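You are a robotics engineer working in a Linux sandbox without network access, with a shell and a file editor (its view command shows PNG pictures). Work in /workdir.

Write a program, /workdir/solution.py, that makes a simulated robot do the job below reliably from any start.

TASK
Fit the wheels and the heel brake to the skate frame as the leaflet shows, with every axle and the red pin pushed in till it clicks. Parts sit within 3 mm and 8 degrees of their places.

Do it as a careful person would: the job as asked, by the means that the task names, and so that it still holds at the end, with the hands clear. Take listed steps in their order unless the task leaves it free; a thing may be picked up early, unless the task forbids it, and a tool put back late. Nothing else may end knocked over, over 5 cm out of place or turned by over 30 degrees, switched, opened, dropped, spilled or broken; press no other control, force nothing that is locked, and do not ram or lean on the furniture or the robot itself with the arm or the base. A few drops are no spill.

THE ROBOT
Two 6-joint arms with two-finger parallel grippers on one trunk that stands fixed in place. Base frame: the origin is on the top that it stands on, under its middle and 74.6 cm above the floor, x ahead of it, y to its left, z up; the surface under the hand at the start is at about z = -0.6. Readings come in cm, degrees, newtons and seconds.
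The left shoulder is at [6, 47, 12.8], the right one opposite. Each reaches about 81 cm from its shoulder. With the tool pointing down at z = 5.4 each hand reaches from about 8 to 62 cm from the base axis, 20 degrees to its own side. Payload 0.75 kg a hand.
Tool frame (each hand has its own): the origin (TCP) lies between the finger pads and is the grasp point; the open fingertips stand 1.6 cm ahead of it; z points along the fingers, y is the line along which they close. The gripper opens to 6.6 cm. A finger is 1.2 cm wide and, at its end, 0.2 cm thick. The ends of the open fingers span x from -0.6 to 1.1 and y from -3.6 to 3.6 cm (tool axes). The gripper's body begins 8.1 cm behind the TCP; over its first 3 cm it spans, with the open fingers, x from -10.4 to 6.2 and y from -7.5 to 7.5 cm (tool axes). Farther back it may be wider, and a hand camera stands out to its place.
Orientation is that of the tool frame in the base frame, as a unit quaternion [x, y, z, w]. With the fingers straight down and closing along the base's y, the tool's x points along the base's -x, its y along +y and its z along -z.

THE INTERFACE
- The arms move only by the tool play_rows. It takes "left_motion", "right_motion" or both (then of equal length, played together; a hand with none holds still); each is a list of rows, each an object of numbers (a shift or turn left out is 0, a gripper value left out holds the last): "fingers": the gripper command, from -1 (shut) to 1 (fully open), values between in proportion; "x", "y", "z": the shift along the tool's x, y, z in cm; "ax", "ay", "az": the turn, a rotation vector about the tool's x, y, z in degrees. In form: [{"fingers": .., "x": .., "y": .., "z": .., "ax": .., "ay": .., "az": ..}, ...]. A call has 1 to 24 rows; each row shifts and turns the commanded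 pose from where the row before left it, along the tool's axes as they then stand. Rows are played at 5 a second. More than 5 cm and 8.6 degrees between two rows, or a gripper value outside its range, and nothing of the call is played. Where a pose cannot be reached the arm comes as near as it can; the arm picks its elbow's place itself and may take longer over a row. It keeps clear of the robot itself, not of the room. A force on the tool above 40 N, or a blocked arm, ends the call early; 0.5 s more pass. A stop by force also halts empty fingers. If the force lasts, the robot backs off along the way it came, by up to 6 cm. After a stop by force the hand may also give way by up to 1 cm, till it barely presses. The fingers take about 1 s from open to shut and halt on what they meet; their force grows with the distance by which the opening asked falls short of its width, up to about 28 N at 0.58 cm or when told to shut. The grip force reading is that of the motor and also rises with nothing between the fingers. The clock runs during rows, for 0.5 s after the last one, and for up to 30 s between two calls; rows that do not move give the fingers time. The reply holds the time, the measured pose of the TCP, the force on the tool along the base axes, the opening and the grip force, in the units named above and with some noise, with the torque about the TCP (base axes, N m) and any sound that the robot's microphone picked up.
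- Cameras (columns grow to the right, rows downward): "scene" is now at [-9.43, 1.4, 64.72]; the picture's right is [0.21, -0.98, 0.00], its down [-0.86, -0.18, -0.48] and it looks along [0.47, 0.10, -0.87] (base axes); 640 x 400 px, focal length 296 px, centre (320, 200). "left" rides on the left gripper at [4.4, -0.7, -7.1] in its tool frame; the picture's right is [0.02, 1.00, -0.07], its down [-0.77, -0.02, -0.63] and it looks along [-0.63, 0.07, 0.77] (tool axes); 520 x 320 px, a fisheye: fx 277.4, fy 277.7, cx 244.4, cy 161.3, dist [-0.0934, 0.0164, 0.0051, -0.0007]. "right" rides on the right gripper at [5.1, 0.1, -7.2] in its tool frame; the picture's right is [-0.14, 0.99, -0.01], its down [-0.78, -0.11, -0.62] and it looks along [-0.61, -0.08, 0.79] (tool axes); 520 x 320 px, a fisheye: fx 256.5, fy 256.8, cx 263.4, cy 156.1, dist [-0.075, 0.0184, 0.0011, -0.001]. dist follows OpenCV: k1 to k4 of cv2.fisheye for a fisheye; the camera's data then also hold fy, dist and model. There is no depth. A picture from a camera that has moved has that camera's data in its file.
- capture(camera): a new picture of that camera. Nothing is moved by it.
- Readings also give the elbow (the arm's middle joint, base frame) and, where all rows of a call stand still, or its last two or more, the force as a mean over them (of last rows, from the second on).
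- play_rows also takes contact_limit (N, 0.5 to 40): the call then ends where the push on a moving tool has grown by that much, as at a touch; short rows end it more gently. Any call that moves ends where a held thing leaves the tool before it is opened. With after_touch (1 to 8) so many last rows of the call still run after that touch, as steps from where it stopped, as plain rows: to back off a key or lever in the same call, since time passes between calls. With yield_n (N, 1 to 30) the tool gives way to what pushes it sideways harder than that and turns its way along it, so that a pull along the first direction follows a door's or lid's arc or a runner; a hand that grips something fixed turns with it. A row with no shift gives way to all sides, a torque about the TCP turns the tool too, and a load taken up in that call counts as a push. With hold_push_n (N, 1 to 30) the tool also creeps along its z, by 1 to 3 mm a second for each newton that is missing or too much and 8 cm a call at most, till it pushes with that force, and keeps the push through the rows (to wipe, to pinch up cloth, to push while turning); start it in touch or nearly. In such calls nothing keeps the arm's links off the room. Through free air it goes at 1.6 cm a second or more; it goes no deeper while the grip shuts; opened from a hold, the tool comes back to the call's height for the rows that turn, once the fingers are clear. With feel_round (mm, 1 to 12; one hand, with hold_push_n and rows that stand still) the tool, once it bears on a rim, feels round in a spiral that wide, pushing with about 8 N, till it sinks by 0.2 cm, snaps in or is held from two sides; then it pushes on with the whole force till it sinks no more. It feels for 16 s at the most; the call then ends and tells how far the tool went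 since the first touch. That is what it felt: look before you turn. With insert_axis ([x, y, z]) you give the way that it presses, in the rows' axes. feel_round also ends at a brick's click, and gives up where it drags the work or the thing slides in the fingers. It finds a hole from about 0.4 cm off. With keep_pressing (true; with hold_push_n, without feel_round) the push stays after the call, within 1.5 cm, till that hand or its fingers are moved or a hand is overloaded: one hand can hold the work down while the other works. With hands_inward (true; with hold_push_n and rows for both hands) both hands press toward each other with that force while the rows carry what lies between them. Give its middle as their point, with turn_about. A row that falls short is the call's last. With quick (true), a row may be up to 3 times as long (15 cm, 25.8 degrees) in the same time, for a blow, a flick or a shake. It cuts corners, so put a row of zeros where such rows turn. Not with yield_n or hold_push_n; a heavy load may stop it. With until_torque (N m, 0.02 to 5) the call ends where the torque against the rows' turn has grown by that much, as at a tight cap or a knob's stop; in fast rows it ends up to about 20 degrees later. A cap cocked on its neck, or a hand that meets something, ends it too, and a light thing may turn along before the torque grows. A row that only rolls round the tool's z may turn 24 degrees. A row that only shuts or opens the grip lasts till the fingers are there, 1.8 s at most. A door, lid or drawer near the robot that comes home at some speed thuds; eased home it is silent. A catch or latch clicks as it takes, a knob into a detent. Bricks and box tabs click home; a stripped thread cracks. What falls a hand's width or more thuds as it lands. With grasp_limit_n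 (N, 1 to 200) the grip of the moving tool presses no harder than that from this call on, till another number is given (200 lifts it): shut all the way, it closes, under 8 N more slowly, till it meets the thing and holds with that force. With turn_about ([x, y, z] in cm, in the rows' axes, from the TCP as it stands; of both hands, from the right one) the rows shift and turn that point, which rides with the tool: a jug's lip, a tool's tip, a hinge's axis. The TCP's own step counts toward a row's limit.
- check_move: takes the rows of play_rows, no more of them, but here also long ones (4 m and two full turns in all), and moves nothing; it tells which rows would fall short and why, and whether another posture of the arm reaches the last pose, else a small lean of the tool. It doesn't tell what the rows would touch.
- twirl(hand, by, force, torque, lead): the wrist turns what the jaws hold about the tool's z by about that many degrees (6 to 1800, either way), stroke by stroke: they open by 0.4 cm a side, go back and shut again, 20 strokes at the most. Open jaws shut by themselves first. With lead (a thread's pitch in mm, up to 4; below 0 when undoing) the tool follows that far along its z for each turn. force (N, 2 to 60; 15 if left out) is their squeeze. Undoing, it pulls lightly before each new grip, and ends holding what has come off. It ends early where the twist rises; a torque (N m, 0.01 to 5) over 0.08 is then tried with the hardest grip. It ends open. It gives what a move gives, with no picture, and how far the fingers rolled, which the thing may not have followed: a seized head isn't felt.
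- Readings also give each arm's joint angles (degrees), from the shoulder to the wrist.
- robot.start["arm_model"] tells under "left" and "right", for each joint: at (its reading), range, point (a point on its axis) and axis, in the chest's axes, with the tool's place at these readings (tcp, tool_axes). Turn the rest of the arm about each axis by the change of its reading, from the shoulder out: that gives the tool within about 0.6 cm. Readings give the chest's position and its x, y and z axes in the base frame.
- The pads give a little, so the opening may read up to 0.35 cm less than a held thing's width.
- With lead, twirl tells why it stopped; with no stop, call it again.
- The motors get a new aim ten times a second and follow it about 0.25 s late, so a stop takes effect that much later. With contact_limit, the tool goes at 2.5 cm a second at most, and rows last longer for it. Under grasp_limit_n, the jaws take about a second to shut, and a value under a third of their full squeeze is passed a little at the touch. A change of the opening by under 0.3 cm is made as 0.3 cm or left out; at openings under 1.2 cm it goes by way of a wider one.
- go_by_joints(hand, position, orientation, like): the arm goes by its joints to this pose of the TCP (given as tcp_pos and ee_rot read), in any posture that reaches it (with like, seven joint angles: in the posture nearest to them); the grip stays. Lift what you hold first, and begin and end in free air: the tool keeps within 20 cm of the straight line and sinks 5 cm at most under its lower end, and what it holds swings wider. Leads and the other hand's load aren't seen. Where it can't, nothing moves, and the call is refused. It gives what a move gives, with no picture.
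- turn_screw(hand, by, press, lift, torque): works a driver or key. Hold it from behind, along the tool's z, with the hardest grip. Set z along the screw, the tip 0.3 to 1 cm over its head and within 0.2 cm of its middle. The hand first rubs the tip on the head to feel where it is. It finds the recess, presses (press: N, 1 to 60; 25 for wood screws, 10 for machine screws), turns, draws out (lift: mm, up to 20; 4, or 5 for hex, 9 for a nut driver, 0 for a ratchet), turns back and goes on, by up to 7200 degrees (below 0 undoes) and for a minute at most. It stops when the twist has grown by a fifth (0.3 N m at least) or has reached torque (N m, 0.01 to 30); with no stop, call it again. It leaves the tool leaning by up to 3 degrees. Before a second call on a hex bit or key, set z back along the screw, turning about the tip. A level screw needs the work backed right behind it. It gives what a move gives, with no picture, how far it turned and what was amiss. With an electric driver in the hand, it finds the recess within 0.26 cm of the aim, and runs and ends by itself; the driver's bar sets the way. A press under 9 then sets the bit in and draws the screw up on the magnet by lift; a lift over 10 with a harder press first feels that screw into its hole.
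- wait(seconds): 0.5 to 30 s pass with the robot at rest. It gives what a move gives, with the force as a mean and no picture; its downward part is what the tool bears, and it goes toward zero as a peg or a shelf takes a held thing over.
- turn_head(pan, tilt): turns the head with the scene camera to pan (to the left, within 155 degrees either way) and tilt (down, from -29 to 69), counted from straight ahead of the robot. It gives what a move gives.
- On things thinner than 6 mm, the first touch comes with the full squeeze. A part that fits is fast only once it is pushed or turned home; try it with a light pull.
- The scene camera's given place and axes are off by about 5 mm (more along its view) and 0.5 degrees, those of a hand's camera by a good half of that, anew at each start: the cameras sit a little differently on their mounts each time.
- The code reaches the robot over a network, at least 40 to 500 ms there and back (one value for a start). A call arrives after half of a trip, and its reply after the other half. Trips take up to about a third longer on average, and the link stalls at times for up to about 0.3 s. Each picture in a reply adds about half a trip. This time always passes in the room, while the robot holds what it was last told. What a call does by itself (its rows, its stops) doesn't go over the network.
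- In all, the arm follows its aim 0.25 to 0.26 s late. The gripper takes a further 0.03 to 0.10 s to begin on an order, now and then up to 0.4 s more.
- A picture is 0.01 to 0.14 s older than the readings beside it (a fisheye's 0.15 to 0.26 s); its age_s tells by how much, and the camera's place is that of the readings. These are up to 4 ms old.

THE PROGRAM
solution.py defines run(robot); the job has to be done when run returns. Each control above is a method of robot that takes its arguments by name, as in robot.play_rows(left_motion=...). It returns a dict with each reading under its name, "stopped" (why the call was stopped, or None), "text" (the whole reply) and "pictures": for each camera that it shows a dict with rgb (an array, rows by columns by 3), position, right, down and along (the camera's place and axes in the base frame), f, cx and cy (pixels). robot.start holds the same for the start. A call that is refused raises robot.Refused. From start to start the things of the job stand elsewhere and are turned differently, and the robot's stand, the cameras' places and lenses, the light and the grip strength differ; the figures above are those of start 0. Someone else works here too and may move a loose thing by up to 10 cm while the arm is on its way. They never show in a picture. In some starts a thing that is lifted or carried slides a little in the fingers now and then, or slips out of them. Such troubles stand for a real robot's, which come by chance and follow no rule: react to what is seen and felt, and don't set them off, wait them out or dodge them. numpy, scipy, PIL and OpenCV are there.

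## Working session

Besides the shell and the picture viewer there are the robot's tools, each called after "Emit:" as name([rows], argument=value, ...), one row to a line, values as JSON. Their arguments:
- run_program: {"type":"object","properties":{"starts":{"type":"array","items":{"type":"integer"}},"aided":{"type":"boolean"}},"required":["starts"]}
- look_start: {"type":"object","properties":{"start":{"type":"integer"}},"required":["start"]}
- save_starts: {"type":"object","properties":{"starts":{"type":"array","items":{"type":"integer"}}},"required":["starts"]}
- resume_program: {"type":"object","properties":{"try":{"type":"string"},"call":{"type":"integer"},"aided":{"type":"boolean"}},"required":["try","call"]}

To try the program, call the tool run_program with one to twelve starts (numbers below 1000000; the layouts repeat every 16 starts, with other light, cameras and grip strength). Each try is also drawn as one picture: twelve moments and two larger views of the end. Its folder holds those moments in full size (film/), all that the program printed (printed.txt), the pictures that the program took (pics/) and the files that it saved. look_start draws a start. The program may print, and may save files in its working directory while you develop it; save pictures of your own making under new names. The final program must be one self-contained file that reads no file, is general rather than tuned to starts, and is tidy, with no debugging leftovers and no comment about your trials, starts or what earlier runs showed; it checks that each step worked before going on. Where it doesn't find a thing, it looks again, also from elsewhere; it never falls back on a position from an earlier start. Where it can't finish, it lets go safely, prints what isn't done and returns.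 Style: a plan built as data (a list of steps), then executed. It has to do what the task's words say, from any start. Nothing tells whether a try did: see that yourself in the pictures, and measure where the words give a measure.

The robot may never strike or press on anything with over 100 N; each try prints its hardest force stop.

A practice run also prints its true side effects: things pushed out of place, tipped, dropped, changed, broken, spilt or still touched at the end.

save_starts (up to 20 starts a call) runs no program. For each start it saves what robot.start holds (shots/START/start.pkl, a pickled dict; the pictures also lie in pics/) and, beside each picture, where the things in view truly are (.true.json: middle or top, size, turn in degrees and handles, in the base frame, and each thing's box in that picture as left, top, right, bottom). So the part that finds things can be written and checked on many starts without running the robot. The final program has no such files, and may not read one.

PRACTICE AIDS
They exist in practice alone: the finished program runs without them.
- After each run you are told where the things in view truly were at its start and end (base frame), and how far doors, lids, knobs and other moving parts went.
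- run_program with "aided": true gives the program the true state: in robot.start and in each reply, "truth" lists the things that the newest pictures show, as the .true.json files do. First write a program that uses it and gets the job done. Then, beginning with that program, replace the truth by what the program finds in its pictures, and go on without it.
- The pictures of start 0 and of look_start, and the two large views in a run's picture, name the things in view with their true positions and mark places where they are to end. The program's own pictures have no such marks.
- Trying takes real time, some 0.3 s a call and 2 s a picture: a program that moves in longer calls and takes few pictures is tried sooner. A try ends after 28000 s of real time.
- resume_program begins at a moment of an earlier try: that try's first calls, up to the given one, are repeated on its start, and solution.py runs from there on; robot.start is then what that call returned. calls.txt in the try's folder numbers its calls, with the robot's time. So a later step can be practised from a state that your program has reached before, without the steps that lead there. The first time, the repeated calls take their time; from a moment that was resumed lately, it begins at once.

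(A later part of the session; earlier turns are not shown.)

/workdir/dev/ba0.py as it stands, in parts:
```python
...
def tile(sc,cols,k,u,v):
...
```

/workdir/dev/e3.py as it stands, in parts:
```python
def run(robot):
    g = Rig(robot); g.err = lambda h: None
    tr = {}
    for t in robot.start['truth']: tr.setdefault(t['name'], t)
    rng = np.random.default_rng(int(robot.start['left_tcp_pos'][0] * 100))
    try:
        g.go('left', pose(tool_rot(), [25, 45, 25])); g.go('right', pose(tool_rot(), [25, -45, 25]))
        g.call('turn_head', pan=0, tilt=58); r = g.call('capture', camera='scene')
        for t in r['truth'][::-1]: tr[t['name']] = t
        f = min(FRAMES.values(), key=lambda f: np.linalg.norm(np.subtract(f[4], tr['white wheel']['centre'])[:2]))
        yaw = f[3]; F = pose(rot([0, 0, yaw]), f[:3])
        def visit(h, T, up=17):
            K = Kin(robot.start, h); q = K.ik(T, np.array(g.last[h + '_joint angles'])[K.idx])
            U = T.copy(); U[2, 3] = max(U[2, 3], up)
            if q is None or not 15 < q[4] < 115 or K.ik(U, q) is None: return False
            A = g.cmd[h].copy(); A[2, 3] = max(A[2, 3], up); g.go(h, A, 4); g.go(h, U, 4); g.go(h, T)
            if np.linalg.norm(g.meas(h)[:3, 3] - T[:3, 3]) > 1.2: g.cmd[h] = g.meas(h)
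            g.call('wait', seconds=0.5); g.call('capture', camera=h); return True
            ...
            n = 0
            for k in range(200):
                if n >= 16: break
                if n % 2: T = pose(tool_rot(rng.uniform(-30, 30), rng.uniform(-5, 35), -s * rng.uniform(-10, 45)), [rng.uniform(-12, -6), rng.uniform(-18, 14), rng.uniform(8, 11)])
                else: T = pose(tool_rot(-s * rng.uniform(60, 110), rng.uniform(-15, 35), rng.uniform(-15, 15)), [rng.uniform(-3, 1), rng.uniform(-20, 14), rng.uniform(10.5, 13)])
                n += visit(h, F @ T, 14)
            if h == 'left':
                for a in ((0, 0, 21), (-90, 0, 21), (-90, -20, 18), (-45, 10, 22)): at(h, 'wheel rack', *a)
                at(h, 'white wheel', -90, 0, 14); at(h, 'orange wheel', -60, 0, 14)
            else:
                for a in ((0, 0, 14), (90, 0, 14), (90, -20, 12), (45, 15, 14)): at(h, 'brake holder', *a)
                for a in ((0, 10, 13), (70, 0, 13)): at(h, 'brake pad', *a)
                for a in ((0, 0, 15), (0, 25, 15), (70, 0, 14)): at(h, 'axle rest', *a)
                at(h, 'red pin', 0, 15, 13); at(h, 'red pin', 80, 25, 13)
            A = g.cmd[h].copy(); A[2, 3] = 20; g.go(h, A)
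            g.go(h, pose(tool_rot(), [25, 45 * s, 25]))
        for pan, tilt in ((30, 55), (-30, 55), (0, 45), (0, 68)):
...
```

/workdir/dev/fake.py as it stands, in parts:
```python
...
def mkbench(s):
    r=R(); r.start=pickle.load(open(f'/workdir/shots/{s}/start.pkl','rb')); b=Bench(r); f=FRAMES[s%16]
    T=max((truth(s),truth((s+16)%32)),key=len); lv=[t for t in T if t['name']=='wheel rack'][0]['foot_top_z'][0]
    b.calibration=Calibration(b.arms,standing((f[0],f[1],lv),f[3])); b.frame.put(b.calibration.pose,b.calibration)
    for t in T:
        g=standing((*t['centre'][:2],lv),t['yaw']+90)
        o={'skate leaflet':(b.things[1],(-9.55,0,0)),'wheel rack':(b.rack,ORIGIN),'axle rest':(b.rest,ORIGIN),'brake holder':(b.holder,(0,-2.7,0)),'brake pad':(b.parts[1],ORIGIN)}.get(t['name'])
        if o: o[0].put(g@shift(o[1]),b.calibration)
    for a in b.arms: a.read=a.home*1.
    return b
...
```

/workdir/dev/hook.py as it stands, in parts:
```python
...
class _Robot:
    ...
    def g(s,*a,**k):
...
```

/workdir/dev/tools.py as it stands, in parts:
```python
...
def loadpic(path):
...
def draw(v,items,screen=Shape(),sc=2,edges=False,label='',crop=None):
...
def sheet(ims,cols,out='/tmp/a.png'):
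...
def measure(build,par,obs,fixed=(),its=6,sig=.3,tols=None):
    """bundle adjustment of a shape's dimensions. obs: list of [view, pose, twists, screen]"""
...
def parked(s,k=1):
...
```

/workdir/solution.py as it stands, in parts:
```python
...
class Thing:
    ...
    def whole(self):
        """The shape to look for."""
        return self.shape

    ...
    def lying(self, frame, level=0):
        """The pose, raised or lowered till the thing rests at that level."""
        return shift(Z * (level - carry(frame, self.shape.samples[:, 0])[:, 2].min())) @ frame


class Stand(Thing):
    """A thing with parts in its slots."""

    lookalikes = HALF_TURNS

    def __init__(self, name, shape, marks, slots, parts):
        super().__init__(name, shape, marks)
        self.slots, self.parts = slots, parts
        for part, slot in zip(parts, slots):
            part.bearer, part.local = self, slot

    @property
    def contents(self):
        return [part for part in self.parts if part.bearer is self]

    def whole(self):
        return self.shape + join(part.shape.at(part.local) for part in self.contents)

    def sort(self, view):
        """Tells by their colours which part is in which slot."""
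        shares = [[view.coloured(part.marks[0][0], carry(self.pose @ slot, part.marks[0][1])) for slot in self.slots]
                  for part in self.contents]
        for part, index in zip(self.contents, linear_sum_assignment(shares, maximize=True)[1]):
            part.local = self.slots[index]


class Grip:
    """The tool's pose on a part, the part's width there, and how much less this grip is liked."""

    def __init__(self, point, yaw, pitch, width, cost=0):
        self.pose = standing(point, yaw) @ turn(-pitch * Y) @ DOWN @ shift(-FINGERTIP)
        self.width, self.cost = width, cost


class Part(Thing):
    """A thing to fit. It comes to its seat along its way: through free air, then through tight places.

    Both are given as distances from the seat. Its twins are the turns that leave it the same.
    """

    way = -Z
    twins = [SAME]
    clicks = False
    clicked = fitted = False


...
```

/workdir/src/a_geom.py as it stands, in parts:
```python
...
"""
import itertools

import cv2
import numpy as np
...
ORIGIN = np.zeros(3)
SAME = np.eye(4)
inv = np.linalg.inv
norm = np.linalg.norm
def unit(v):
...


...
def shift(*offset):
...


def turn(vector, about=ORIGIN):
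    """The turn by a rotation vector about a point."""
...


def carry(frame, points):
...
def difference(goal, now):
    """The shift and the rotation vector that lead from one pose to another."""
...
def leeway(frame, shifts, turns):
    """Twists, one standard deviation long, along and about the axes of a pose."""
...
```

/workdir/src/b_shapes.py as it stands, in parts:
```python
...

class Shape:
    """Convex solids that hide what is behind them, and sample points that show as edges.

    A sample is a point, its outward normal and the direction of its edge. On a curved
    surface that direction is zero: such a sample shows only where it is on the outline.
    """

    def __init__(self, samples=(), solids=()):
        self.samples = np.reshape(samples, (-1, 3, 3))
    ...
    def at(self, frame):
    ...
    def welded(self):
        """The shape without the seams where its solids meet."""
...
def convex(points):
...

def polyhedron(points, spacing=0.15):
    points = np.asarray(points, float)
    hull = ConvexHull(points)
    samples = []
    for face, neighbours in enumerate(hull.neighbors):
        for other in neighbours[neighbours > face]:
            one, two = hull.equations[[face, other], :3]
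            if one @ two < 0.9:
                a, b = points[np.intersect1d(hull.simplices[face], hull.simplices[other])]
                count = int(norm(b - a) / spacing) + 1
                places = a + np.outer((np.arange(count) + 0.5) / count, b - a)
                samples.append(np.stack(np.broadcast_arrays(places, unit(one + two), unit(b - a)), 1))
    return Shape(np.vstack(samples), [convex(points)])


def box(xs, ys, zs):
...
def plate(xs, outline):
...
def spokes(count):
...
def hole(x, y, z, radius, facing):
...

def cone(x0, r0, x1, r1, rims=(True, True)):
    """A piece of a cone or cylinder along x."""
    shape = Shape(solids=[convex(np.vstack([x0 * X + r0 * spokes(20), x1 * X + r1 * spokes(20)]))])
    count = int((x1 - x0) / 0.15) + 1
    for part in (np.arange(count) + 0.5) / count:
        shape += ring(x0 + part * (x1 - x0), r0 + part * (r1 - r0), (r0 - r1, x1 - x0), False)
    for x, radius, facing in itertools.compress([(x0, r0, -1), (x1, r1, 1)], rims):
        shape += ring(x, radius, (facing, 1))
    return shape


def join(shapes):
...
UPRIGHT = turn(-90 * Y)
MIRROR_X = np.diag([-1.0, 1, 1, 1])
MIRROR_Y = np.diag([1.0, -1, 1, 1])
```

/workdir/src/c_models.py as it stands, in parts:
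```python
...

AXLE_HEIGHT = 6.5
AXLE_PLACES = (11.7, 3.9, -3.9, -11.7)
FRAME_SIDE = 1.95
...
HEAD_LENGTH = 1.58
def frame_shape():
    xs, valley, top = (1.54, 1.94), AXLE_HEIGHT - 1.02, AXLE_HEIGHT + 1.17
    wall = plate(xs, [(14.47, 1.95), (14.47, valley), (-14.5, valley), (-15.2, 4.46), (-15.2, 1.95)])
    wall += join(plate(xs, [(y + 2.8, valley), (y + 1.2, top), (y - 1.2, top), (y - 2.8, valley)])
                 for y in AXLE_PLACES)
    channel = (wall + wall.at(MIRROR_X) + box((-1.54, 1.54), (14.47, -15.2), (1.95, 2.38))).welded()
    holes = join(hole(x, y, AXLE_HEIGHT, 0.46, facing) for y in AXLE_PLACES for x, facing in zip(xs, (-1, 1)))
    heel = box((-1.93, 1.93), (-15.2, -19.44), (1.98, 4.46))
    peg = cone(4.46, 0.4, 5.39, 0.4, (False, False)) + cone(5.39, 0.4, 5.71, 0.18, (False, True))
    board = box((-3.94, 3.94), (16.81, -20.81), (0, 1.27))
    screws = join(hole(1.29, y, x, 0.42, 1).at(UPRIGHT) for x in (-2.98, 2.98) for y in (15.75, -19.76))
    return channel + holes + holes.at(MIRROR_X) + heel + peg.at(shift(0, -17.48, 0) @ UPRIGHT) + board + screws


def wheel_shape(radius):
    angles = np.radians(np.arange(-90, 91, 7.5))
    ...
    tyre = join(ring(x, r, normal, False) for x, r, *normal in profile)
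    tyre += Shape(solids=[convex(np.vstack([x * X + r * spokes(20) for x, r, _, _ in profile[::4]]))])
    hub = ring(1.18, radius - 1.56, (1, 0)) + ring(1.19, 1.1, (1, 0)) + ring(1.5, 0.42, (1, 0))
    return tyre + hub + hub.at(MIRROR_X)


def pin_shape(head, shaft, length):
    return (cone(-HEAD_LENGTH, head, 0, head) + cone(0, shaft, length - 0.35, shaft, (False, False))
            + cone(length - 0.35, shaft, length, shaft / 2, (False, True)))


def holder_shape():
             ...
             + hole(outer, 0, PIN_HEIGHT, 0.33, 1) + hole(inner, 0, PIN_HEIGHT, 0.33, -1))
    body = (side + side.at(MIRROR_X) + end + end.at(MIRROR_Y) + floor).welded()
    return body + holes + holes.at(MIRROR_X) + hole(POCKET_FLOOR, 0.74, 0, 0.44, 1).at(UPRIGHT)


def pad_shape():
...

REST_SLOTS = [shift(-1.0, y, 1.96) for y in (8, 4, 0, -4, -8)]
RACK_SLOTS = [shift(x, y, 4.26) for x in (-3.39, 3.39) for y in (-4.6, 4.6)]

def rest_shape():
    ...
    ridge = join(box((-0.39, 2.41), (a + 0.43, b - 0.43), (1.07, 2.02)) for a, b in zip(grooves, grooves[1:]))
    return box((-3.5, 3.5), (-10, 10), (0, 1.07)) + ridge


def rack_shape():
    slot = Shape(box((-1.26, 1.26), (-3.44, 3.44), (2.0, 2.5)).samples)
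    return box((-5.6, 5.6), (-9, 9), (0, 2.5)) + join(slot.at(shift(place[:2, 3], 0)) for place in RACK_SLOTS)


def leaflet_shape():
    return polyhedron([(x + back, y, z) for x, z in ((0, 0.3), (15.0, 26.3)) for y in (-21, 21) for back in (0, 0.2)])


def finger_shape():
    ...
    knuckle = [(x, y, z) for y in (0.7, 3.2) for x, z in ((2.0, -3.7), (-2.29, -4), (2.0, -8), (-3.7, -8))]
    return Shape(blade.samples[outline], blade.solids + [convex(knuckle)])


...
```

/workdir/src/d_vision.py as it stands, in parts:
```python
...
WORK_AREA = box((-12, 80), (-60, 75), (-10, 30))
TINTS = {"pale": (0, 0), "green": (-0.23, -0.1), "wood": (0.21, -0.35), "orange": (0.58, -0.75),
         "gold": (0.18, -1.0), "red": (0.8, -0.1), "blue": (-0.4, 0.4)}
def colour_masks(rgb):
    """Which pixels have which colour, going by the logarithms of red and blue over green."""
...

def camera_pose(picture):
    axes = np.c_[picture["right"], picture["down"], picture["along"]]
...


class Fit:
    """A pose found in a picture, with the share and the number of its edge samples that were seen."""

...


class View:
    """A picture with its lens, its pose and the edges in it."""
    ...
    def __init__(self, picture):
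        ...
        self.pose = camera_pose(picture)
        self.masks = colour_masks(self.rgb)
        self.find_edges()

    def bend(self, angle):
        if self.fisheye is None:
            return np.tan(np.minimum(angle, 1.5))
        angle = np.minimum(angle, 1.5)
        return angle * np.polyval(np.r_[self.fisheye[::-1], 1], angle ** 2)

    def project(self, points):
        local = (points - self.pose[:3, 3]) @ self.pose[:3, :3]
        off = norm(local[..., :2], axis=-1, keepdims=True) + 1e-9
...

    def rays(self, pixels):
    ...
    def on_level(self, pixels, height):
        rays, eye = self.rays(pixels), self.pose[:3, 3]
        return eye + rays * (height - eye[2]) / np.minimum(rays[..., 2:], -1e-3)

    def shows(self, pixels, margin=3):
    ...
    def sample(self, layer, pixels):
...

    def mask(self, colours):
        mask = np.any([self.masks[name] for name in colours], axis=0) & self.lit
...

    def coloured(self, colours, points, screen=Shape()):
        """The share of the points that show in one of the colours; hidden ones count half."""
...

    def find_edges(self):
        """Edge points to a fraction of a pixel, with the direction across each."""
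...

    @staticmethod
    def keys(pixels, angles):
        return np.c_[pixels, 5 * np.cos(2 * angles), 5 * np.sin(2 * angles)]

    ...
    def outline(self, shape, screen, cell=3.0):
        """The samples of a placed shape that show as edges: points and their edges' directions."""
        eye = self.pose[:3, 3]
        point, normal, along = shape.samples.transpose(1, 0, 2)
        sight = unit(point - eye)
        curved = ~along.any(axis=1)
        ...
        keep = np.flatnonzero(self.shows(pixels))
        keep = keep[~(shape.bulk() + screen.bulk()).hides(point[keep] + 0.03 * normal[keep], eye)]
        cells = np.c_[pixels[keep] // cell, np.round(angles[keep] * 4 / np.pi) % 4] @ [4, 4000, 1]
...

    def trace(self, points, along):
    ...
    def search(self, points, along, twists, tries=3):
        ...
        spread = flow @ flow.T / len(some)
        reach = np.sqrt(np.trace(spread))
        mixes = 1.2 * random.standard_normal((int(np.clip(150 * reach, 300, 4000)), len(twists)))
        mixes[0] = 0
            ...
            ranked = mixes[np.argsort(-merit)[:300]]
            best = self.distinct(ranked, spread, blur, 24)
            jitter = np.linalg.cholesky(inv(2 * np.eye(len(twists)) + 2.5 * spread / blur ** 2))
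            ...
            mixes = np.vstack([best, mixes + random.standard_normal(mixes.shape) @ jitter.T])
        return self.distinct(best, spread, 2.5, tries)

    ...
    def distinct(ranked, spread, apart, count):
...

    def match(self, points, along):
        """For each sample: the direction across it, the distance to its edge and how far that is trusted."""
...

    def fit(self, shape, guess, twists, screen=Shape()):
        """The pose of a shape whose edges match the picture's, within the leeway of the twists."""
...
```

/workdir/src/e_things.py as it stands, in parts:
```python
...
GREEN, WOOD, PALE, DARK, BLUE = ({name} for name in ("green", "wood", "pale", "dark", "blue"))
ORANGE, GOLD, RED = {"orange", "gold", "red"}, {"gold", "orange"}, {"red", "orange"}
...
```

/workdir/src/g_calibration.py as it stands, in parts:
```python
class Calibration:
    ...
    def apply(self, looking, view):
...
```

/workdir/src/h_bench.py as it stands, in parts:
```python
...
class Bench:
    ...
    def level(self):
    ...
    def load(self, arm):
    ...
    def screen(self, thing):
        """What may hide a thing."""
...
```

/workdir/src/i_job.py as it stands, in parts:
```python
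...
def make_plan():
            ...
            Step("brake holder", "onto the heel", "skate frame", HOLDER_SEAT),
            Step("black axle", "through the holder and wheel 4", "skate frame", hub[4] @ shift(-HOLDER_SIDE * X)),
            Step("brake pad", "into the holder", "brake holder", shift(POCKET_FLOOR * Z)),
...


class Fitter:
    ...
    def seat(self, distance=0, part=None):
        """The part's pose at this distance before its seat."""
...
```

View /tmp/a.png

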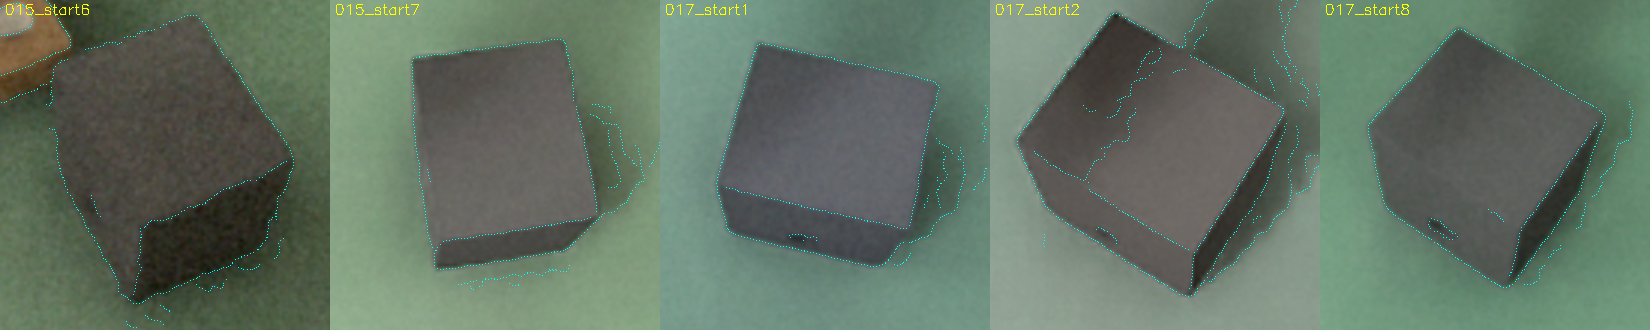

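```bash
cd /workdir && cp -r src /tmp/src_v1 && cat > /tmp/p.py <<'E'
exec(open('/workdir/dev/tools.py').read())
import re
ims=[]; out=[]
for d in sorted(glob.glob('/workdir/runs/01[57]_start*')):
    t=open(d+'/trace.txt').read()
    F=pickle.load(open(d+'/fits.pkl','rb')); P=sorted(glob.glob(d+'/pics/*.png'),key=lambda p:int(os.path.basename(p).split('_')[0])); P=[p for p in P if '/000_' not in p]
    for n in (1,2,3):
        k='gold axle through wheel %d'%n
        if k not in t: continue
        blk=t.split(k)[1].split('advance')[0]
        a=int(re.findall(r'fit#(\d+) update',blk)[-1]); f=F[a]; g=F[a+1]
        v=View(loadpic(P[f['pic']-1])); v.pose=f['cam']
        H=hole(-1.94,AXLE_PLACES[n-1],6.5,.46,-1); r=v.fit(H,f['pose'],leeway(f['pose'],(0,.15,.15),0),Shape(solids=f['screen']))
        out.append(np.r_[difference(inv(f['pose'])@r.pose,SAME)[1:3],r.share])
        pin=Shape(*g['shape']).at(f['cam']@inv(g['cam'])@g['pose'])
        if n==3 or (n==1 and 'start4' in d): ims.append(draw(v,[Shape(*f['shape']).at(f['pose']),pin],Shape(solids=f['screen']),sc=3,crop=(v.project(carry(f['pose'],(-4,AXLE_PLACES[n-1],6.5))),130,170),label=d[-10:]))
print(np.array(out).T); sheet(ims[2:6],4)
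E
python /tmp/p.py
```

```text
[[-0.01  0.02  0.02 -0.09 -0.02 -0.   -0.01 -0.02 -0.03 -0.05  0.01  0.    0.02  0.06  0.01 -0.01  0.02 -0.01]
 [ 0.05  0.02  0.02  0.03  0.03  0.06  0.02 -0.06  0.04  0.02  0.05  0.04  0.01  0.04  0.02  0.04  0.04  0.04]
 [ 0.77  0.8   0.8   0.83  0.92  0.92  0.69  0.62  0.76  0.8   0.9   0.93  0.94  0.73  0.83  0.91  0.87  0.81]]
```

View /tmp/a.png

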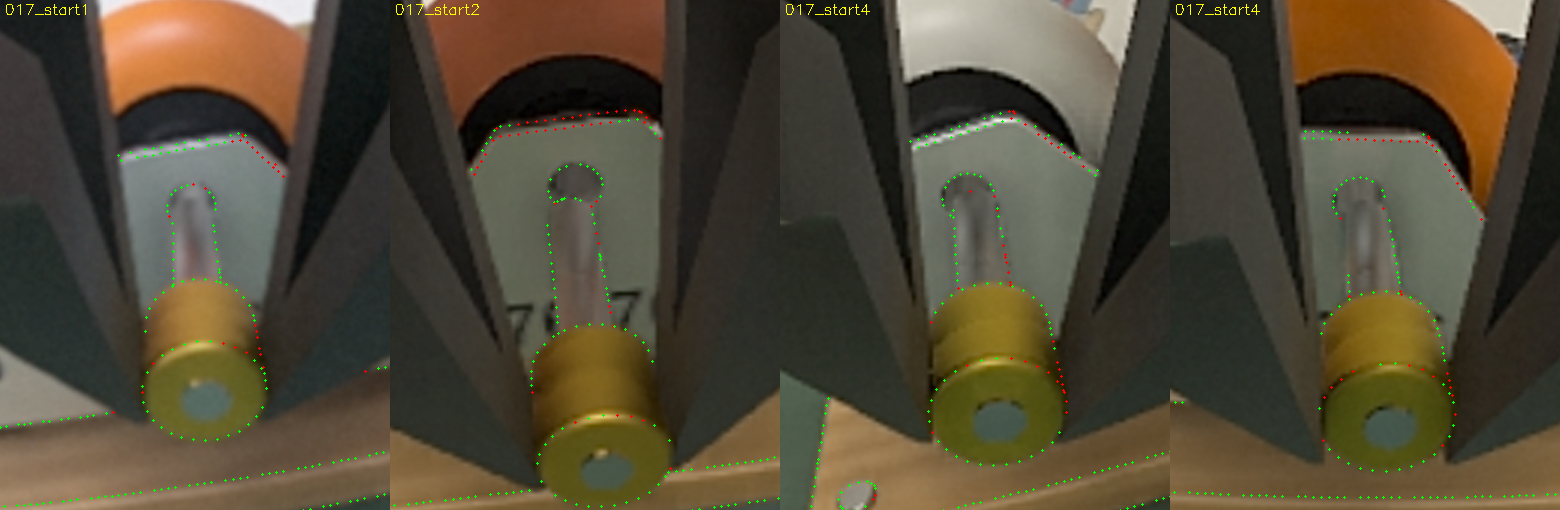

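```bash
cd /workdir && cat >> dev/tools.py <<'E'
def fitlog(d):
    F=pickle.load(open(d+'/fits.pkl','rb')); P=sorted(glob.glob(d+'/pics/*.png'),key=lambda p:int(os.path.basename(p).split('_')[0])); P=[p for p in P if '/000_' not in p]
    for f in F: f['path']=P[f['pic']-1]
    return F
def fview(f):
    v=View(loadpic(f['path'])); v.pose=f['cam']; return v
E
cat > /tmp/p.py <<'E'
exec(open('/workdir/dev/tools.py').read())
import re
def build(xi,xo,valley,top,hz,hr,pitch,toe,bot,wv,wt,hx,hy,hz1,bx,by0,by1,bz,bz0,sx,sy0,sy1):
    xs=(xi,xo); AP=np.array([1.5,.5,-.5,-1.5])*pitch
    wall = plate(xs, [(toe, bot), (toe, valley), (-14.5, valley), (-15.2, hz1), (-15.2, bot)])
    wall += join(plate(xs, [(y + wv, valley), (y + wt, top), (y - wt, top), (y - wv, valley)]) for y in AP)
    channel = (wall + wall.at(MIRROR_X) + box((-xi, xi), (toe, -15.2), (bot, 2.38))).welded()
    holes = join(hole(x, y, hz, hr, facing) for y in AP for x, facing in zip(xs, (-1, 1)))
    heel = box((-hx, hx), (-15.2, hy), (1.98, hz1))
    peg = cone(4.46, 0.4, 5.39, 0.4, (False, False)) + cone(5.39, 0.4, 5.71, 0.18, (False, True))
    board = box((-bx, bx), (by0, by1), (bz0, bz))
    screws = join(hole(bz+.02, y, x, 0.42, 1).at(UPRIGHT) for x in (-sx, sx) for y in (sy0, sy1))
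    return channel + holes + holes.at(MIRROR_X) + heel + peg.at(shift(0, -17.48, 0) @ UPRIGHT) + board + screws
par=dict(xi=1.54,xo=1.94,valley=5.48,top=7.67,hz=6.5,hr=.46,pitch=7.8,toe=14.47,bot=1.95,wv=2.8,wt=1.2,hx=1.93,hy=-19.44,hz1=4.46,bx=3.94,by0=16.81,by1=-20.81,bz=1.27,bz0=0,sx=2.98,sy0=15.75,sy1=-19.76)
obs=[]; rng=np.random.default_rng(0)
for d in sorted(glob.glob('/workdir/runs/01[57]_start*')):
    for f in fitlog(d):
        if f['who']=='update' and len(f['shape'][1])>8 and f['share']>.6 and rng.random()<(1 if f['pic']<10 else .2):
            obs.append([fview(f),f['pose'],leeway(f['pose'],.08,.15),Shape(solids=f['screen'])])
print(len(obs))
measure(build,par,obs,fixed=('pitch','bz0'),its=7)
E
time python /tmp/p.py
```

```text
143
share 0.802
xi=1.537, xo=1.943, valley=5.471, top=7.672, hz=6.567, hr=0.435, pitch=7.800, toe=14.460, bot=1.948, wv=2.822, wt=1.227, hx=1.940, hy=-19.446, hz1=4.460, bx=3.936, by0=16.843, by1=-20.833, bz=1.256, bz0=0.000, sx=2.996, sy0=15.747, sy1=-19.727
real	0m32.380s
user	0m34.608s
sys	0m2.162s
```

```bash
cd /workdir && python - <<'E'
p='src/b_shapes.py'; s=open(p).read()
a=s.index("class Shape:"); b=s.index("def polyhedron(")
s=s[:a]+'''PALE, GREEN, WOOD, ORANGE, GOLD, RED, BLUE, DARK = 2 ** np.arange(8, dtype=np.uint8)


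class Solid:
    """A convex body: its corners, the planes that bound it, and the colours that it may show in."""

    def __init__(self, corners, planes=None, colours=DARK):
        self.corners, self.colours = np.asarray(corners, float), colours
        self.planes = np.unique(ConvexHull(corners).equations.round(5) + 0.0, axis=0) if planes is None else planes

    def met(self, eye, sights):
        """Which of the lines of sight meet it, and at what distance."""
        middle = self.corners.mean(axis=0) - eye
        radius = norm(self.corners - eye - middle, axis=1).max()
        near = np.flatnonzero(middle @ middle - (sights @ middle) ** 2 < radius ** 2)
        slope = sights[near] @ self.planes[:, :3].T + 1e-12
        crossing = -(self.planes[:, :3] @ eye + self.planes[:, 3]) / slope
        enters = np.where(slope < 0, crossing, 0).max(axis=1, initial=0)
        meets = enters < np.where(slope > 0, crossing, np.inf).min(axis=1, initial=np.inf)
        return near[meets], enters[meets]


class Shape:
    """Solids that hide what is behind them, and sample points that show as edges.

    A sample is a point, its outward normal and the direction of its edge. On a curved
    surface that direction is zero: such a sample shows only where it is on the outline.
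    """

    def __init__(self, samples=(), solids=()):
        self.samples = np.reshape(samples, (-1, 3, 3))
        self.solids = list(solids)

    def __add__(self, other):
        return Shape(np.vstack([self.samples, other.samples]), self.solids + other.solids)

    def at(self, frame):
        samples = self.samples @ frame[:3, :3].T
        samples[:, 0] += frame[:3, 3]
        back = inv(frame)
        return Shape(samples, [Solid(carry(frame, solid.corners), solid.planes @ back, solid.colours)
                               for solid in self.solids])

    def painted(self, colours):
        return Shape(self.samples, [Solid(solid.corners, solid.planes, colours) for solid in self.solids])

    def bulk(self):
        return Shape(solids=self.solids)

    def contains(self, points):
        inside = np.zeros(len(points), bool)
        for solid in self.solids:
            inside |= (points @ solid.planes[:, :3].T + solid.planes[:, 3] < 0).all(axis=1)
        return inside

    def welded(self):
        """The shape without the seams where its solids meet."""
        point, normal, along = self.samples.transpose(1, 0, 2)
        side = np.cross(normal, along)
        seam = np.zeros(len(point), bool)
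        for sign in (-1, 1):
            seam |= self.contains(point + 0.02 * sign * side + 0.002 * normal)
        return Shape(self.samples[~seam], self.solids)

    def hides(self, points, eye):
        hidden = np.zeros(len(points), bool)
        sights, distances = unit(points - eye), norm(points - eye, axis=1)
        for solid in self.solids:
            lines, enters = solid.met(eye, sights)
            hidden[lines] |= enters < distances[lines]
        return hidden

    @cached_property
    def corners(self):
        return np.vstack([solid.corners for solid in self.solids])

    @cached_property
    def middle(self):
        return (self.corners.min(axis=0) + self.corners.max(axis=0)) / 2

    @cached_property
    def skin(self):
        """Points spread evenly over the outside, with their normals and colours."""
        hulls = [ConvexHull(solid.corners) for solid in self.solids]
        triangles = np.vstack([hull.points[hull.simplices] for hull in hulls])
        normals = np.vstack([hull.equations[:, :3] for hull in hulls])
        colours = np.repeat([solid.colours for solid in self.solids], [hull.nsimplex for hull in hulls])
        areas = norm(np.cross(*np.diff(triangles, axis=1).transpose(1, 0, 2)), axis=1)
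        random = np.random.default_rng(0)
        faces = random.choice(len(areas), 4000, p=areas / areas.sum())
        points = np.einsum("ij,ijk->ik", random.dirichlet([1, 1, 1], len(faces)), triangles[faces])
        apart = np.where(self.contains(points + 0.01 * normals[faces]), 0, np.inf)
        chosen = []
        for _ in range(160):
            chosen.append(np.argmax(apart))
            apart = np.minimum(apart, norm(points - points[chosen[-1]], axis=1))
        return points[chosen], normals[faces[chosen]], colours[faces[chosen]]


'''+s[b:]
s=s.replace("[convex(points)]","[Solid(points)]").replace("[convex(np.vstack","[Solid(np.vstack")
s=s.replace('''def cone(x0, r0, x1, r1, rims=(True, True)):
    """A piece of a cone or cylinder along x."""
    shape = Shape(solids=[Solid(np.vstack([x0 * X + r0 * spokes(20), x1 * X + r1 * spokes(20)]))])
''','''def lathed(profile):
    """A solid round the x axis, given by pairs of x and radius."""
    return Shape(solids=[Solid(np.vstack([x * X + radius * spokes(20) for x, radius in profile]))])


def rod(start, end, radius):
    around = radius * spokes(12) @ np.linalg.svd([end - start])[2]
    return Shape(solids=[Solid(np.vstack([start + around, end + around]))])


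def cone(x0, r0, x1, r1, rims=(True, True)):
    """A piece of a cone or cylinder along x."""
    shape = lathed([(x0, r0), (x1, r1)])
''')
open(p,'w').write(s)

p='src/a_geom.py'; s=open(p).read()
s=s.replace("import itertools\n","import itertools\nfrom functools import cached_property\n")
open(p,'w').write(s)

p='src/c_models.py'; s=open(p).read()
s=s.replace("AXLE_HEIGHT = 6.5\n","AXLE_HEIGHT = 6.57\n").replace("AXLE_HEIGHT - 1.02, AXLE_HEIGHT + 1.17","AXLE_HEIGHT - 1.1, AXLE_HEIGHT + 1.1")
s=s.replace("[(y + 2.8, valley), (y + 1.2, top), (y - 1.2, top), (y - 2.8, valley)]","[(y + 2.82, valley), (y + 1.22, top), (y - 1.22, top), (y - 2.82, valley)]").replace("AXLE_HEIGHT, 0.46","AXLE_HEIGHT, 0.44")
s=s.replace("box((-3.94, 3.94), (16.81, -20.81), (0, 1.27))","box((-3.94, 3.94), (16.83, -20.83), (0, 1.26)).painted(WOOD)")
s=s.replace("""    return channel + holes + holes.at(MIRROR_X) + heel + peg.at(shift(0, -17.48, 0) @ UPRIGHT) + board + screws""",
"""    metal = channel + holes + holes.at(MIRROR_X) + heel + peg.at(shift(0, -17.48, 0) @ UPRIGHT)
    return board + screws + metal.painted(PALE)""")
s=s.replace("def wheel_shape(radius):","def wheel_shape(radius, colours):")
s=s.replace("""    tyre += Shape(solids=[convex(np.vstack([x * X + r * spokes(20) for x, r, _, _ in profile[::4]]))])
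""","""    solids = lathed(profile[::4, :2]).painted(colours) + lathed([(x, radius - 1.6) for x in (-1.205, 1.205)])
""").replace("return tyre + hub + hub.at(MIRROR_X)","return solids + tyre + hub + hub.at(MIRROR_X)")
s=s.replace('''def pin_shape(head, shaft, length):
    return (cone(-HEAD_LENGTH, head, 0, head) + cone(0, shaft, length - 0.35, shaft, (False, False))
            + cone(length - 0.35, shaft, length, shaft / 2, (False, True)))
''','''def pin_shape(head, shaft, length, colours):
    steel = cone(0, shaft, length - 0.35, shaft, (False, False)) + cone(length - 0.35, shaft, length, shaft / 2, (False, True))
    return cone(-HEAD_LENGTH, head, 0, head).painted(colours) + steel.painted(PALE | DARK)
''')
s=s.replace("end.at(MIRROR_Y) + floor).welded()","end.at(MIRROR_Y) + floor).welded().painted(BLUE)")
s=s.replace("return box((-3.5, 3.5), (-10, 10), (0, 1.07)) + ridge","return (box((-3.5, 3.5), (-10, 10), (0, 1.07)) + ridge).painted(WOOD)")
s=s.replace("return box((-5.6, 5.6), (-9, 9), (0, 2.5)) + join(","return box((-5.6, 5.6), (-9, 9), (0, 2.5)).painted(WOOD) + join(")
s=s.replace("REST_SLOTS = [shift(-1.0, y, 1.96)","REST_SLOTS = [shift(-1.0, y, 1.18)").replace("shift(x, y, 4.26)","shift(x, y, 0.56)")
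s=s.replace("""    return polyhedron([(x + back, y, z) for x, z in ((0, 0.3), (15.0, 26.3)) for y in (-21, 21) for back in (0, 0.2)])""",
"""    corners = [(x + back, y, z) for x, z in ((0, 0.3), (15.0, 26.3)) for y in (-21, 21) for back in (0, 0.2)]
    return polyhedron(corners).painted(~GREEN)""")
s=s.replace("[convex(knuckle)]","[Solid(knuckle)]")
open(p,'w').write(s)
E
grep -n "convex" src/*.py | cut -c1-120
```

```text
src/b_shapes.py:7:    """A convex body: its corners, the planes that bound it, and the colours that it may show in."""
src/h_bench.py:88:        self.body = Shape(solids=[convex(np.vstack([foot + radius * circle, top + radius * circle]))
```

```bash
cd /workdir && python - <<'E'
p='src/d_vision.py'; s=open(p).read()
a=s.index("TINTS ="); b=s.index("def camera_pose")
s=s[:a]+'''TINTS = {PALE: (0, 0), GREEN: (-0.23, -0.1), WOOD: (0.21, -0.35), ORANGE: (0.58, -0.75),
         GOLD: (0.18, -1.0), RED: (0.8, -0.1), BLUE: (-0.4, 0.4)}


def name_colours(rgb):
    """Each pixel's colour, going by the logarithms of red and blue over green."""
    logs = np.log(cv2.GaussianBlur(rgb, (0, 0), 0.8) + 12)
    tint, light = logs[..., ::2] - logs[..., 1:2], logs.mean(axis=2)
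    some, cast = tint[light > 3.4][::7], np.array([0.06, -0.04])
    for _ in range(6):
        cast = np.vstack([cast, some[norm(some - cast, axis=1) < 0.11]]).mean(axis=0)
    nearest = np.argmin([((tint - cast - value) ** 2).sum(axis=2) for value in TINTS.values()], axis=0)
    colours = np.array(list(TINTS))[nearest]
    table = np.median(light[colours == GREEN] if GREEN in colours else light)
    return np.where((colours == PALE) & (light < table - 0.05), DARK, colours)


'''+s[b:]
s=s.replace("""        self.masks = colour_masks(self.rgb)
        self.find_edges()
""","""        self.find_edges()
        self.colours = np.pad((name_colours(self.rgb) * self.lit)[1:-1, 1:-1], 1)

    @property
    def eye(self):
        return self.pose[:3, 3]
""")
a=s.index("    def mask(self, colours):"); b=s.index("    def find_edges(")
s=s[:a]+'''    def coloured(self, shape, frame, screen=Shape()):
        """How far what can be seen of a shape shows in its colours, from 0 to 1."""
        points, normals, colours = shape.skin
        points = carry(frame, points + 0.02 * normals)
        pixels = self.project(points)
        shown = self.shows(pixels) & ~(shape.bulk().at(frame) + screen).hides(points, self.eye)
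        weights = shown * np.abs((normals @ frame[:3, :3].T * unit(points - self.eye)).sum(axis=1))
        return weights @ (self.sample(self.colours, pixels) & colours > 0) / max(weights.sum(), 1)

'''+s[b:]
s=s.replace("local = (points - self.pose[:3, 3]) @","local = (points - self.eye) @")
s=s.replace("""        rays, eye = self.rays(pixels), self.pose[:3, 3]
        return eye + rays * (height - eye[2]) / np.minimum(rays[..., 2:], -1e-3)""","""        rays = self.rays(pixels)
        return self.eye + rays * (height - self.eye[2]) / np.minimum(rays[..., 2:], -1e-3)""")
s=s.replace("        eye = self.pose[:3, 3]\n        point, normal, along","        point, normal, along").replace("sight = unit(point - eye)","sight = unit(point - self.eye)").replace("0.03 * normal[keep], eye)","0.03 * normal[keep], self.eye)")
a=s.index("    @staticmethod\n    def distinct"); b=s.index("    def match(")
s=s[:a]+s[b:]
s=s.replace("self.distinct(ranked, spread, blur, 24)","ranked[distinct(ranked @ scale, blur, 24)]").replace("return self.distinct(best, spread, 2.5, tries)","return best[distinct(best @ scale, 2.5, tries)]")
s=s.replace("        reach = np.sqrt(np.trace(spread))\n","        reach, scale = np.sqrt(np.trace(spread)), np.linalg.cholesky(spread + 1e-6 * np.eye(len(twists)))\n")
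s=s.replace("class Fit:",'''def distinct(ranked, apart, count):
    """The indices of the first few rows that lie well apart."""
    chosen, left = [], np.arange(len(ranked))
    while len(left) and len(chosen) < count:
        chosen.append(left[0])
        left = left[norm(ranked[left] - ranked[left[0]], axis=1) > apart]
    return chosen


class Fit:''')
s+='''
class Lookout:
    """Searches a picture for a shape's colours, making little of what the known things account for."""

    def __init__(self, view, screen, level):
        self.view, self.level = view, level
        coarse = np.dstack(np.meshgrid(*(np.arange(0.5, extent, 2) for extent in view.size)))
        sights = view.rays(coarse.reshape(-1, 2))
        known, depth = np.zeros(len(sights), np.uint8), np.full(len(sights), np.inf)
        for solid in screen.solids:
            lines, enters = solid.met(view.eye, sights)
            known[lines] |= solid.colours
            depth[lines] = np.minimum(depth[lines], enters)
        known, self.depth = (layer.reshape(coarse.shape[:2]).repeat(2, 0).repeat(2, 1) for layer in (known, depth))
        self.known = np.bitwise_or.reduce([np.roll(known, step, (0, 1)) for step in itertools.product((-3, 0, 3), repeat=2)])

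    def rate(self, shape, turns, middles):
        """The area that shows a shape's colours, less the area that doesn't and such colours round its outline."""
        view, (points, normals, colours) = self.view, shape.skin
        backs = turns.inv().as_matrix()
        points, normals = (points - shape.middle) @ backs + middles[:, None], normals @ backs
        distances = norm(points - view.eye, axis=2)
        facing = (normals * (view.eye - points)).sum(axis=2) / distances
        rim = (facing < 0.1) & (facing > -0.75)
        outward = unit(normals - facing[..., None] * unit(view.eye - points))
        pixels = view.project(points + (rim * (0.3 + 0.01 * distances))[..., None] * outward)
        match, known = (view.sample(layer, pixels) & colours > 0 for layer in (view.colours, self.known))
        hidden = view.sample(self.depth, pixels) < distances - 0.5
        inner = np.where(match, np.where(known | hidden, 0.2, 1), np.where(hidden, 0, -1))
        evidence = np.where(rim, -0.4 * (match & ~known), inner * np.maximum(facing, 0))
        return (evidence / distances ** 2).mean(axis=1)

    def spot(self, shape, postures, tumbles, count):
        """The likeliest poses: in one of the postures on the table or, if it tumbles, any way on anything."""
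        view, random, tries = self.view, np.random.default_rng(0), 3000
        main, (points, _, colours) = shape.solids[0].colours, shape.skin
        points = points - shape.middle
        size = norm(points.std(axis=0))
        _, blobs, stats, _ = cv2.connectedComponentsWithStats(view.colours & ~self.known & main)
        pixels = np.argwhere(view.colours & main)[:, ::-1]
        pixels = pixels[WORK_AREA.contains(view.on_level(pixels, self.level))]
        if not len(pixels):
            return []
        chances = 1 / np.sqrt(stats[view.sample(blobs, pixels), cv2.CC_STAT_AREA] + 50)
        pixels = random.choice(pixels, tries, p=chances / chances.sum())
        loose = tumbles & (random.random((tries, 1)) < 0.6)
        turns = (Rotation.from_rotvec(random.uniform(-np.pi, np.pi, (tries, 3)) * np.where(loose, 1, Z))
                 * Rotation.from_matrix(random.choice(postures, tries)[:, :3, :3]))
        lifts = loose * random.exponential(2, (tries, 1))
        offsets = turns.apply(random.choice(points[colours == main], tries))
        aims = view.on_level(pixels, self.heights(points, turns) + lifts + offsets[:, 2:]) - offsets
        for jitter in (0.25, 0.18, 0.12, 0.08, 0.05, 0.03, 0):
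            heights = self.heights(points, turns) + lifts
            middles = view.eye + (aims - view.eye) * (heights - view.eye[2]) / (aims[:, 2:] - view.eye[2])
            to_table = (view.eye[2] - self.level) / unit(view.eye - middles)[:, 2]
            scores = self.rate(shape, turns, middles) * to_table ** 2 * (1 - 0.04 * lifts[:, 0])
            ranked = np.argsort(-scores)[:600]
            placed = points @ turns[ranked].inv().as_matrix()
            looks = (placed.transpose(0, 2, 1) @ placed).reshape(-1, 9) / (len(points) * size)
            feet = view.eye + unit(middles - view.eye) * to_table[:, None]
            best = ranked[distinct(np.c_[feet[ranked], looks, 2 * placed.mean(axis=1)], 0.4 * size, 20)]
            kin = np.tile(best, 40)
            noise = jitter * random.standard_normal((len(kin), 7))
            noise[:len(best)] = 0
            loose, aims = loose[kin], middles[kin] + size * noise[:, :3]
            turns = Rotation.from_rotvec(1.5 * noise[:, 3:6] * np.where(loose, 1, Z)) * turns[kin]
            lifts = loose * np.clip(lifts[kin] + 6 * noise[:, 6:], 0, 9)
        return [pose(rotation, aim) @ shift(-shape.middle) for rotation, aim, _ in zip(turns.as_matrix(), aims, best[:count])]

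    def heights(self, points, turns):
        return self.level - (turns.as_matrix()[:, 2] @ points.T).min(axis=1, keepdims=True)

'''
open(p,'w').write(s)
E
cat > src/e_things.py <<'E'

# ---------------------------------------------------------------- what is known of each thing

DOWN = turn(180 * Y)
FINGERTIP = np.array([0.3, 0, 1.4])
HALF_TURNS = [SAME, turn(180 * Z)]
ROLLS = [turn(angle * X) for angle in range(0, 360, 10)]
ON_EACH_FACE = [turn(vector) for vector in (ORIGIN, 90 * X, 180 * Y, 90 * Y, -90 * Y, -90 * X)]


class Thing:
    """A shape, the ways it can lie on a table (the usual one first), and its pose on whatever bears it."""

    postures = [SAME]
    lookalikes = [SAME]
    contents = ()

    def __init__(self, name, shape):
        self.name, self.shape = name, shape
        self.bearer = self.local = None
        self.seen_close = False

    @property
    def pose(self):
        return self.bearer.pose @ self.local

    @property
    def middle(self):
        return carry(self.pose, self.shape.middle)

    @property
    def found(self):
        return self.bearer is not None and (not isinstance(self.bearer, Thing) or self.bearer.found)

    def whole(self):
        """The shape to look for."""
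        return self.shape

    def put(self, frame, bearer=None):
        self.bearer = bearer or self.bearer
        self.local = inv(self.bearer.pose) @ frame

    def lying(self, frame, level):
        """The pose, raised or lowered till the thing rests at that level."""
        return shift(Z * (level - carry(frame, self.shape.corners)[:, 2].min())) @ frame

    def alike(self, frame):
        """The poses that are easily taken for this one."""
        return [frame @ shift(self.shape.middle) @ other @ shift(-self.shape.middle) for other in self.lookalikes]


class Frame(Thing):
    lookalikes = HALF_TURNS


class Stand(Thing):
    """A thing with parts in its slots."""

    lookalikes = HALF_TURNS

    def __init__(self, name, shape, slots, parts):
        super().__init__(name, shape)
        self.slots, self.parts = slots, parts
        for part, slot in zip(parts, slots):
            part.bearer, part.local = self, part.lying(slot, slot[2, 3])

    @property
    def contents(self):
        return [part for part in self.parts if part.bearer is self]

    def whole(self):
        colours = np.bitwise_or.reduce([solid.colours for part in self.parts for solid in part.shape.solids])
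        return self.shape + join(part.shape.at(part.local) for part in self.contents).painted(colours)

    def places(self, part):
        return [self.pose @ part.lying(slot, slot[2, 3]) for slot in self.slots]

    def sort(self, view):
        """Tells by their colours which part is in which slot."""
        shares = [[view.coloured(part.shape, place) for place in self.places(part)] for part in self.contents]
        for part, index in zip(self.contents, linear_sum_assignment(shares, maximize=True)[1]):
            part.put(self.places(part)[index])


class Grip:
    """The tool's pose on a part, the part's width there, and how much less this grip is liked."""

    def __init__(self, point, yaw, pitch, width, cost=0, posture=SAME):
        self.pose = shift(point) @ posture @ turn(yaw * Z) @ turn(-pitch * Y) @ DOWN @ shift(-FINGERTIP)
        self.width, self.cost = width, cost


class Part(Thing):
    """A thing to fit. It comes to its seat along its way: through free air, then through tight places.

    Both are given as distances from the seat. Its twins are the turns that leave it the same.
    """

    way = -Z
    twins = [SAME]
    clicks = False
    clicked = fitted = False


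class Wheel(Part):
    postures = [UPRIGHT, SAME]
    twins = [roll @ half for roll in ROLLS for half in HALF_TURNS]
    free, tight = (6.0, 2.4), (1.2, 0)

    def __init__(self, name, colours, radius):
        super().__init__(name, wheel_shape(radius, colours))
        chord = np.sqrt(radius ** 2 - 3.25 ** 2) + 0.55
        self.grips = [Grip((0, 0, 2.2), 90, 0, 2.38)]
        self.grips += [Grip((0.005 * pitch, 0, chord), 0, pitch, 6.3, 10) for pitch in (-75, -60, -45, 45, 60, 75)]


class Pin(Part):
    postures = [turn(5 * Y)]
    way = X
    twins = ROLLS
    clicks = True
    presses = [roll @ Grip((-2.2, 0, -0.15), 0, pitch, 0).pose for roll in ROLLS for pitch in (30, 45)]

    def __init__(self, name, colours, head, shaft, length):
        super().__init__(name, pin_shape(head, shaft, length, colours))
        self.grips = [Grip((-back, 0, -0.1), 0, pitch, 2 * head, cost) for back, pitch, cost in
                      ((1.2, 0, 3), (1.05, 12, 1.5), (1.0, 25, 0), (1.0, 35, 0.3), (1.0, 45, 1))]
        self.free, self.tight = (length + 2, length + 0.4), (length - 0.7, length - 1.6)


class Holder(Part):
    postures = ON_EACH_FACE[:5]
    lookalikes = [SAME, turn(180 * Y)]
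    grips = [Grip((0, 0.8, 2.1), yaw, pitch, 4.6, cost)
             for yaw, cost in ((90, 0), (-90, 4)) for pitch in range(0, 360, 10)]
    grips += [Grip((1.7 * side, 0.8, 1.84), yaw, pitch, 3.68, 0, turn(90 * side * Y))
              for side in (-1, 1) for yaw in (-90, 90) for pitch in (-45, -30, 30, 45)]
    free, tight = (5.6, 2.7), (1.7, 0.6, 0)


class Pad(Part):
    postures = ON_EACH_FACE
    twins = HALF_TURNS
    lookalikes = [face @ turn(yaw * Z) for face in ON_EACH_FACE for yaw in (0, 90)]
    grips = [Grip((0, 0, 2.9 if abs(pitch) < 70 else 1.6), yaw, pitch, 3.02 if yaw else 3.6)
             for yaw in (0, 90) for pitch in range(-150, 151, 15)]
    free, tight = (4.0, 2.5), (1.5, 0)


def make_rack():
    wheels = [Wheel(*data) for data in [("white wheel", PALE, 3.6), ("orange wheel", ORANGE | GOLD | RED, 3.8)] * 2]
    return Stand("wheel rack", rack_shape(), RACK_SLOTS, wheels)


def make_rest():
    pins = [Pin("gold axle", GOLD | ORANGE, 0.78, 0.37, 4.12) for _ in range(3)]
    pins += [Pin("black axle", DARK, 0.78, 0.37, 4.84), Pin("red pin", RED | ORANGE, 0.67, 0.25, 4.84)]
    return Stand("axle rest", rest_shape(), REST_SLOTS, pins)

E
cat > /tmp/p.py <<'E'
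exec(open('/workdir/dev/tools.py').read())
ims=[]
for s in (1,3,4,6,7,8,9,10):
    v=View(parked(s)); screen=Shape(); items=[]; out=[]; t0=time.time()
    for th in [Frame('f',frame_shape()),Thing('l',leaflet_shape()),make_rack(),make_rest(),Holder('h',holder_shape()),Pad('p',pad_shape())]:
        sh=th.whole(); L=Lookout(v,screen,-.5); C=L.spot(sh,th.postures,False,3); best=(0,None,0,0,0)
        for i,c in enumerate(C):
            for g in th.alike(c)[:2]:
                f=v.fit(sh,g,leeway(shift(carry(g,sh.middle)),(.6,.6,.3),(0,0,3) if not isinstance(th,Part) else (1,1,10)),screen); col=v.coloured(sh,f.pose,screen)
                best=max(best,(f.merit+col,f.pose,i,f.share,col),key=lambda e:e[0])
        items.append(sh.at(best[1])); screen+=items[-1].bulk(); out.append('%d %.2f %.2f |'%best[2:])
    print(s,'%.1fs'%(time.time()-t0),*out); ims.append(draw(v,items,sc=1,crop=((320,170),560,300)))
sheet(ims,3)
E
python /tmp/p.py
```

```text
1 4.4s 0 0.29 0.79 | 0 0.98 1.00 | 0 0.69 0.85 | 0 0.69 0.94 | 0 0.49 0.94 | 1 0.20 0.98 |
3 4.7s 1 0.33 0.76 | 0 0.22 0.99 | 0 0.80 0.88 | 0 0.66 0.89 | 0 0.46 0.85 | 2 0.17 1.00 |
4 4.6s 1 0.33 0.78 | 0 0.24 1.00 | 0 0.72 0.89 | 0 0.64 0.82 | 0 0.74 0.96 | 2 0.36 0.91 |
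6 4.3s 0 0.26 0.82 | 1 0.98 1.00 | 0 0.73 0.91 | 0 0.71 0.92 | 0 0.68 0.96 | 2 0.24 0.97 |
7 4.6s 1 0.23 0.75 | 2 0.23 1.00 | 0 0.69 0.89 | 0 0.69 0.95 | 0 0.63 0.97 | 2 0.26 0.96 |
8 4.3s 0 0.30 0.75 | 0 0.95 1.00 | 0 0.72 0.86 | 0 0.69 0.86 | 1 0.67 0.97 | 0 0.22 1.00 |
9 4.6s 0 0.27 0.83 | 2 0.19 1.00 | 0 0.75 0.89 | 0 0.69 0.87 | 0 0.66 0.97 | 2 0.22 0.97 |
10 4.4s 2 0.34 0.72 | 0 0.95 1.00 | 0 0.80 0.86 | 0 0.64 0.85 | 0 0.71 0.98 | 0 0.24 0.96 |
```

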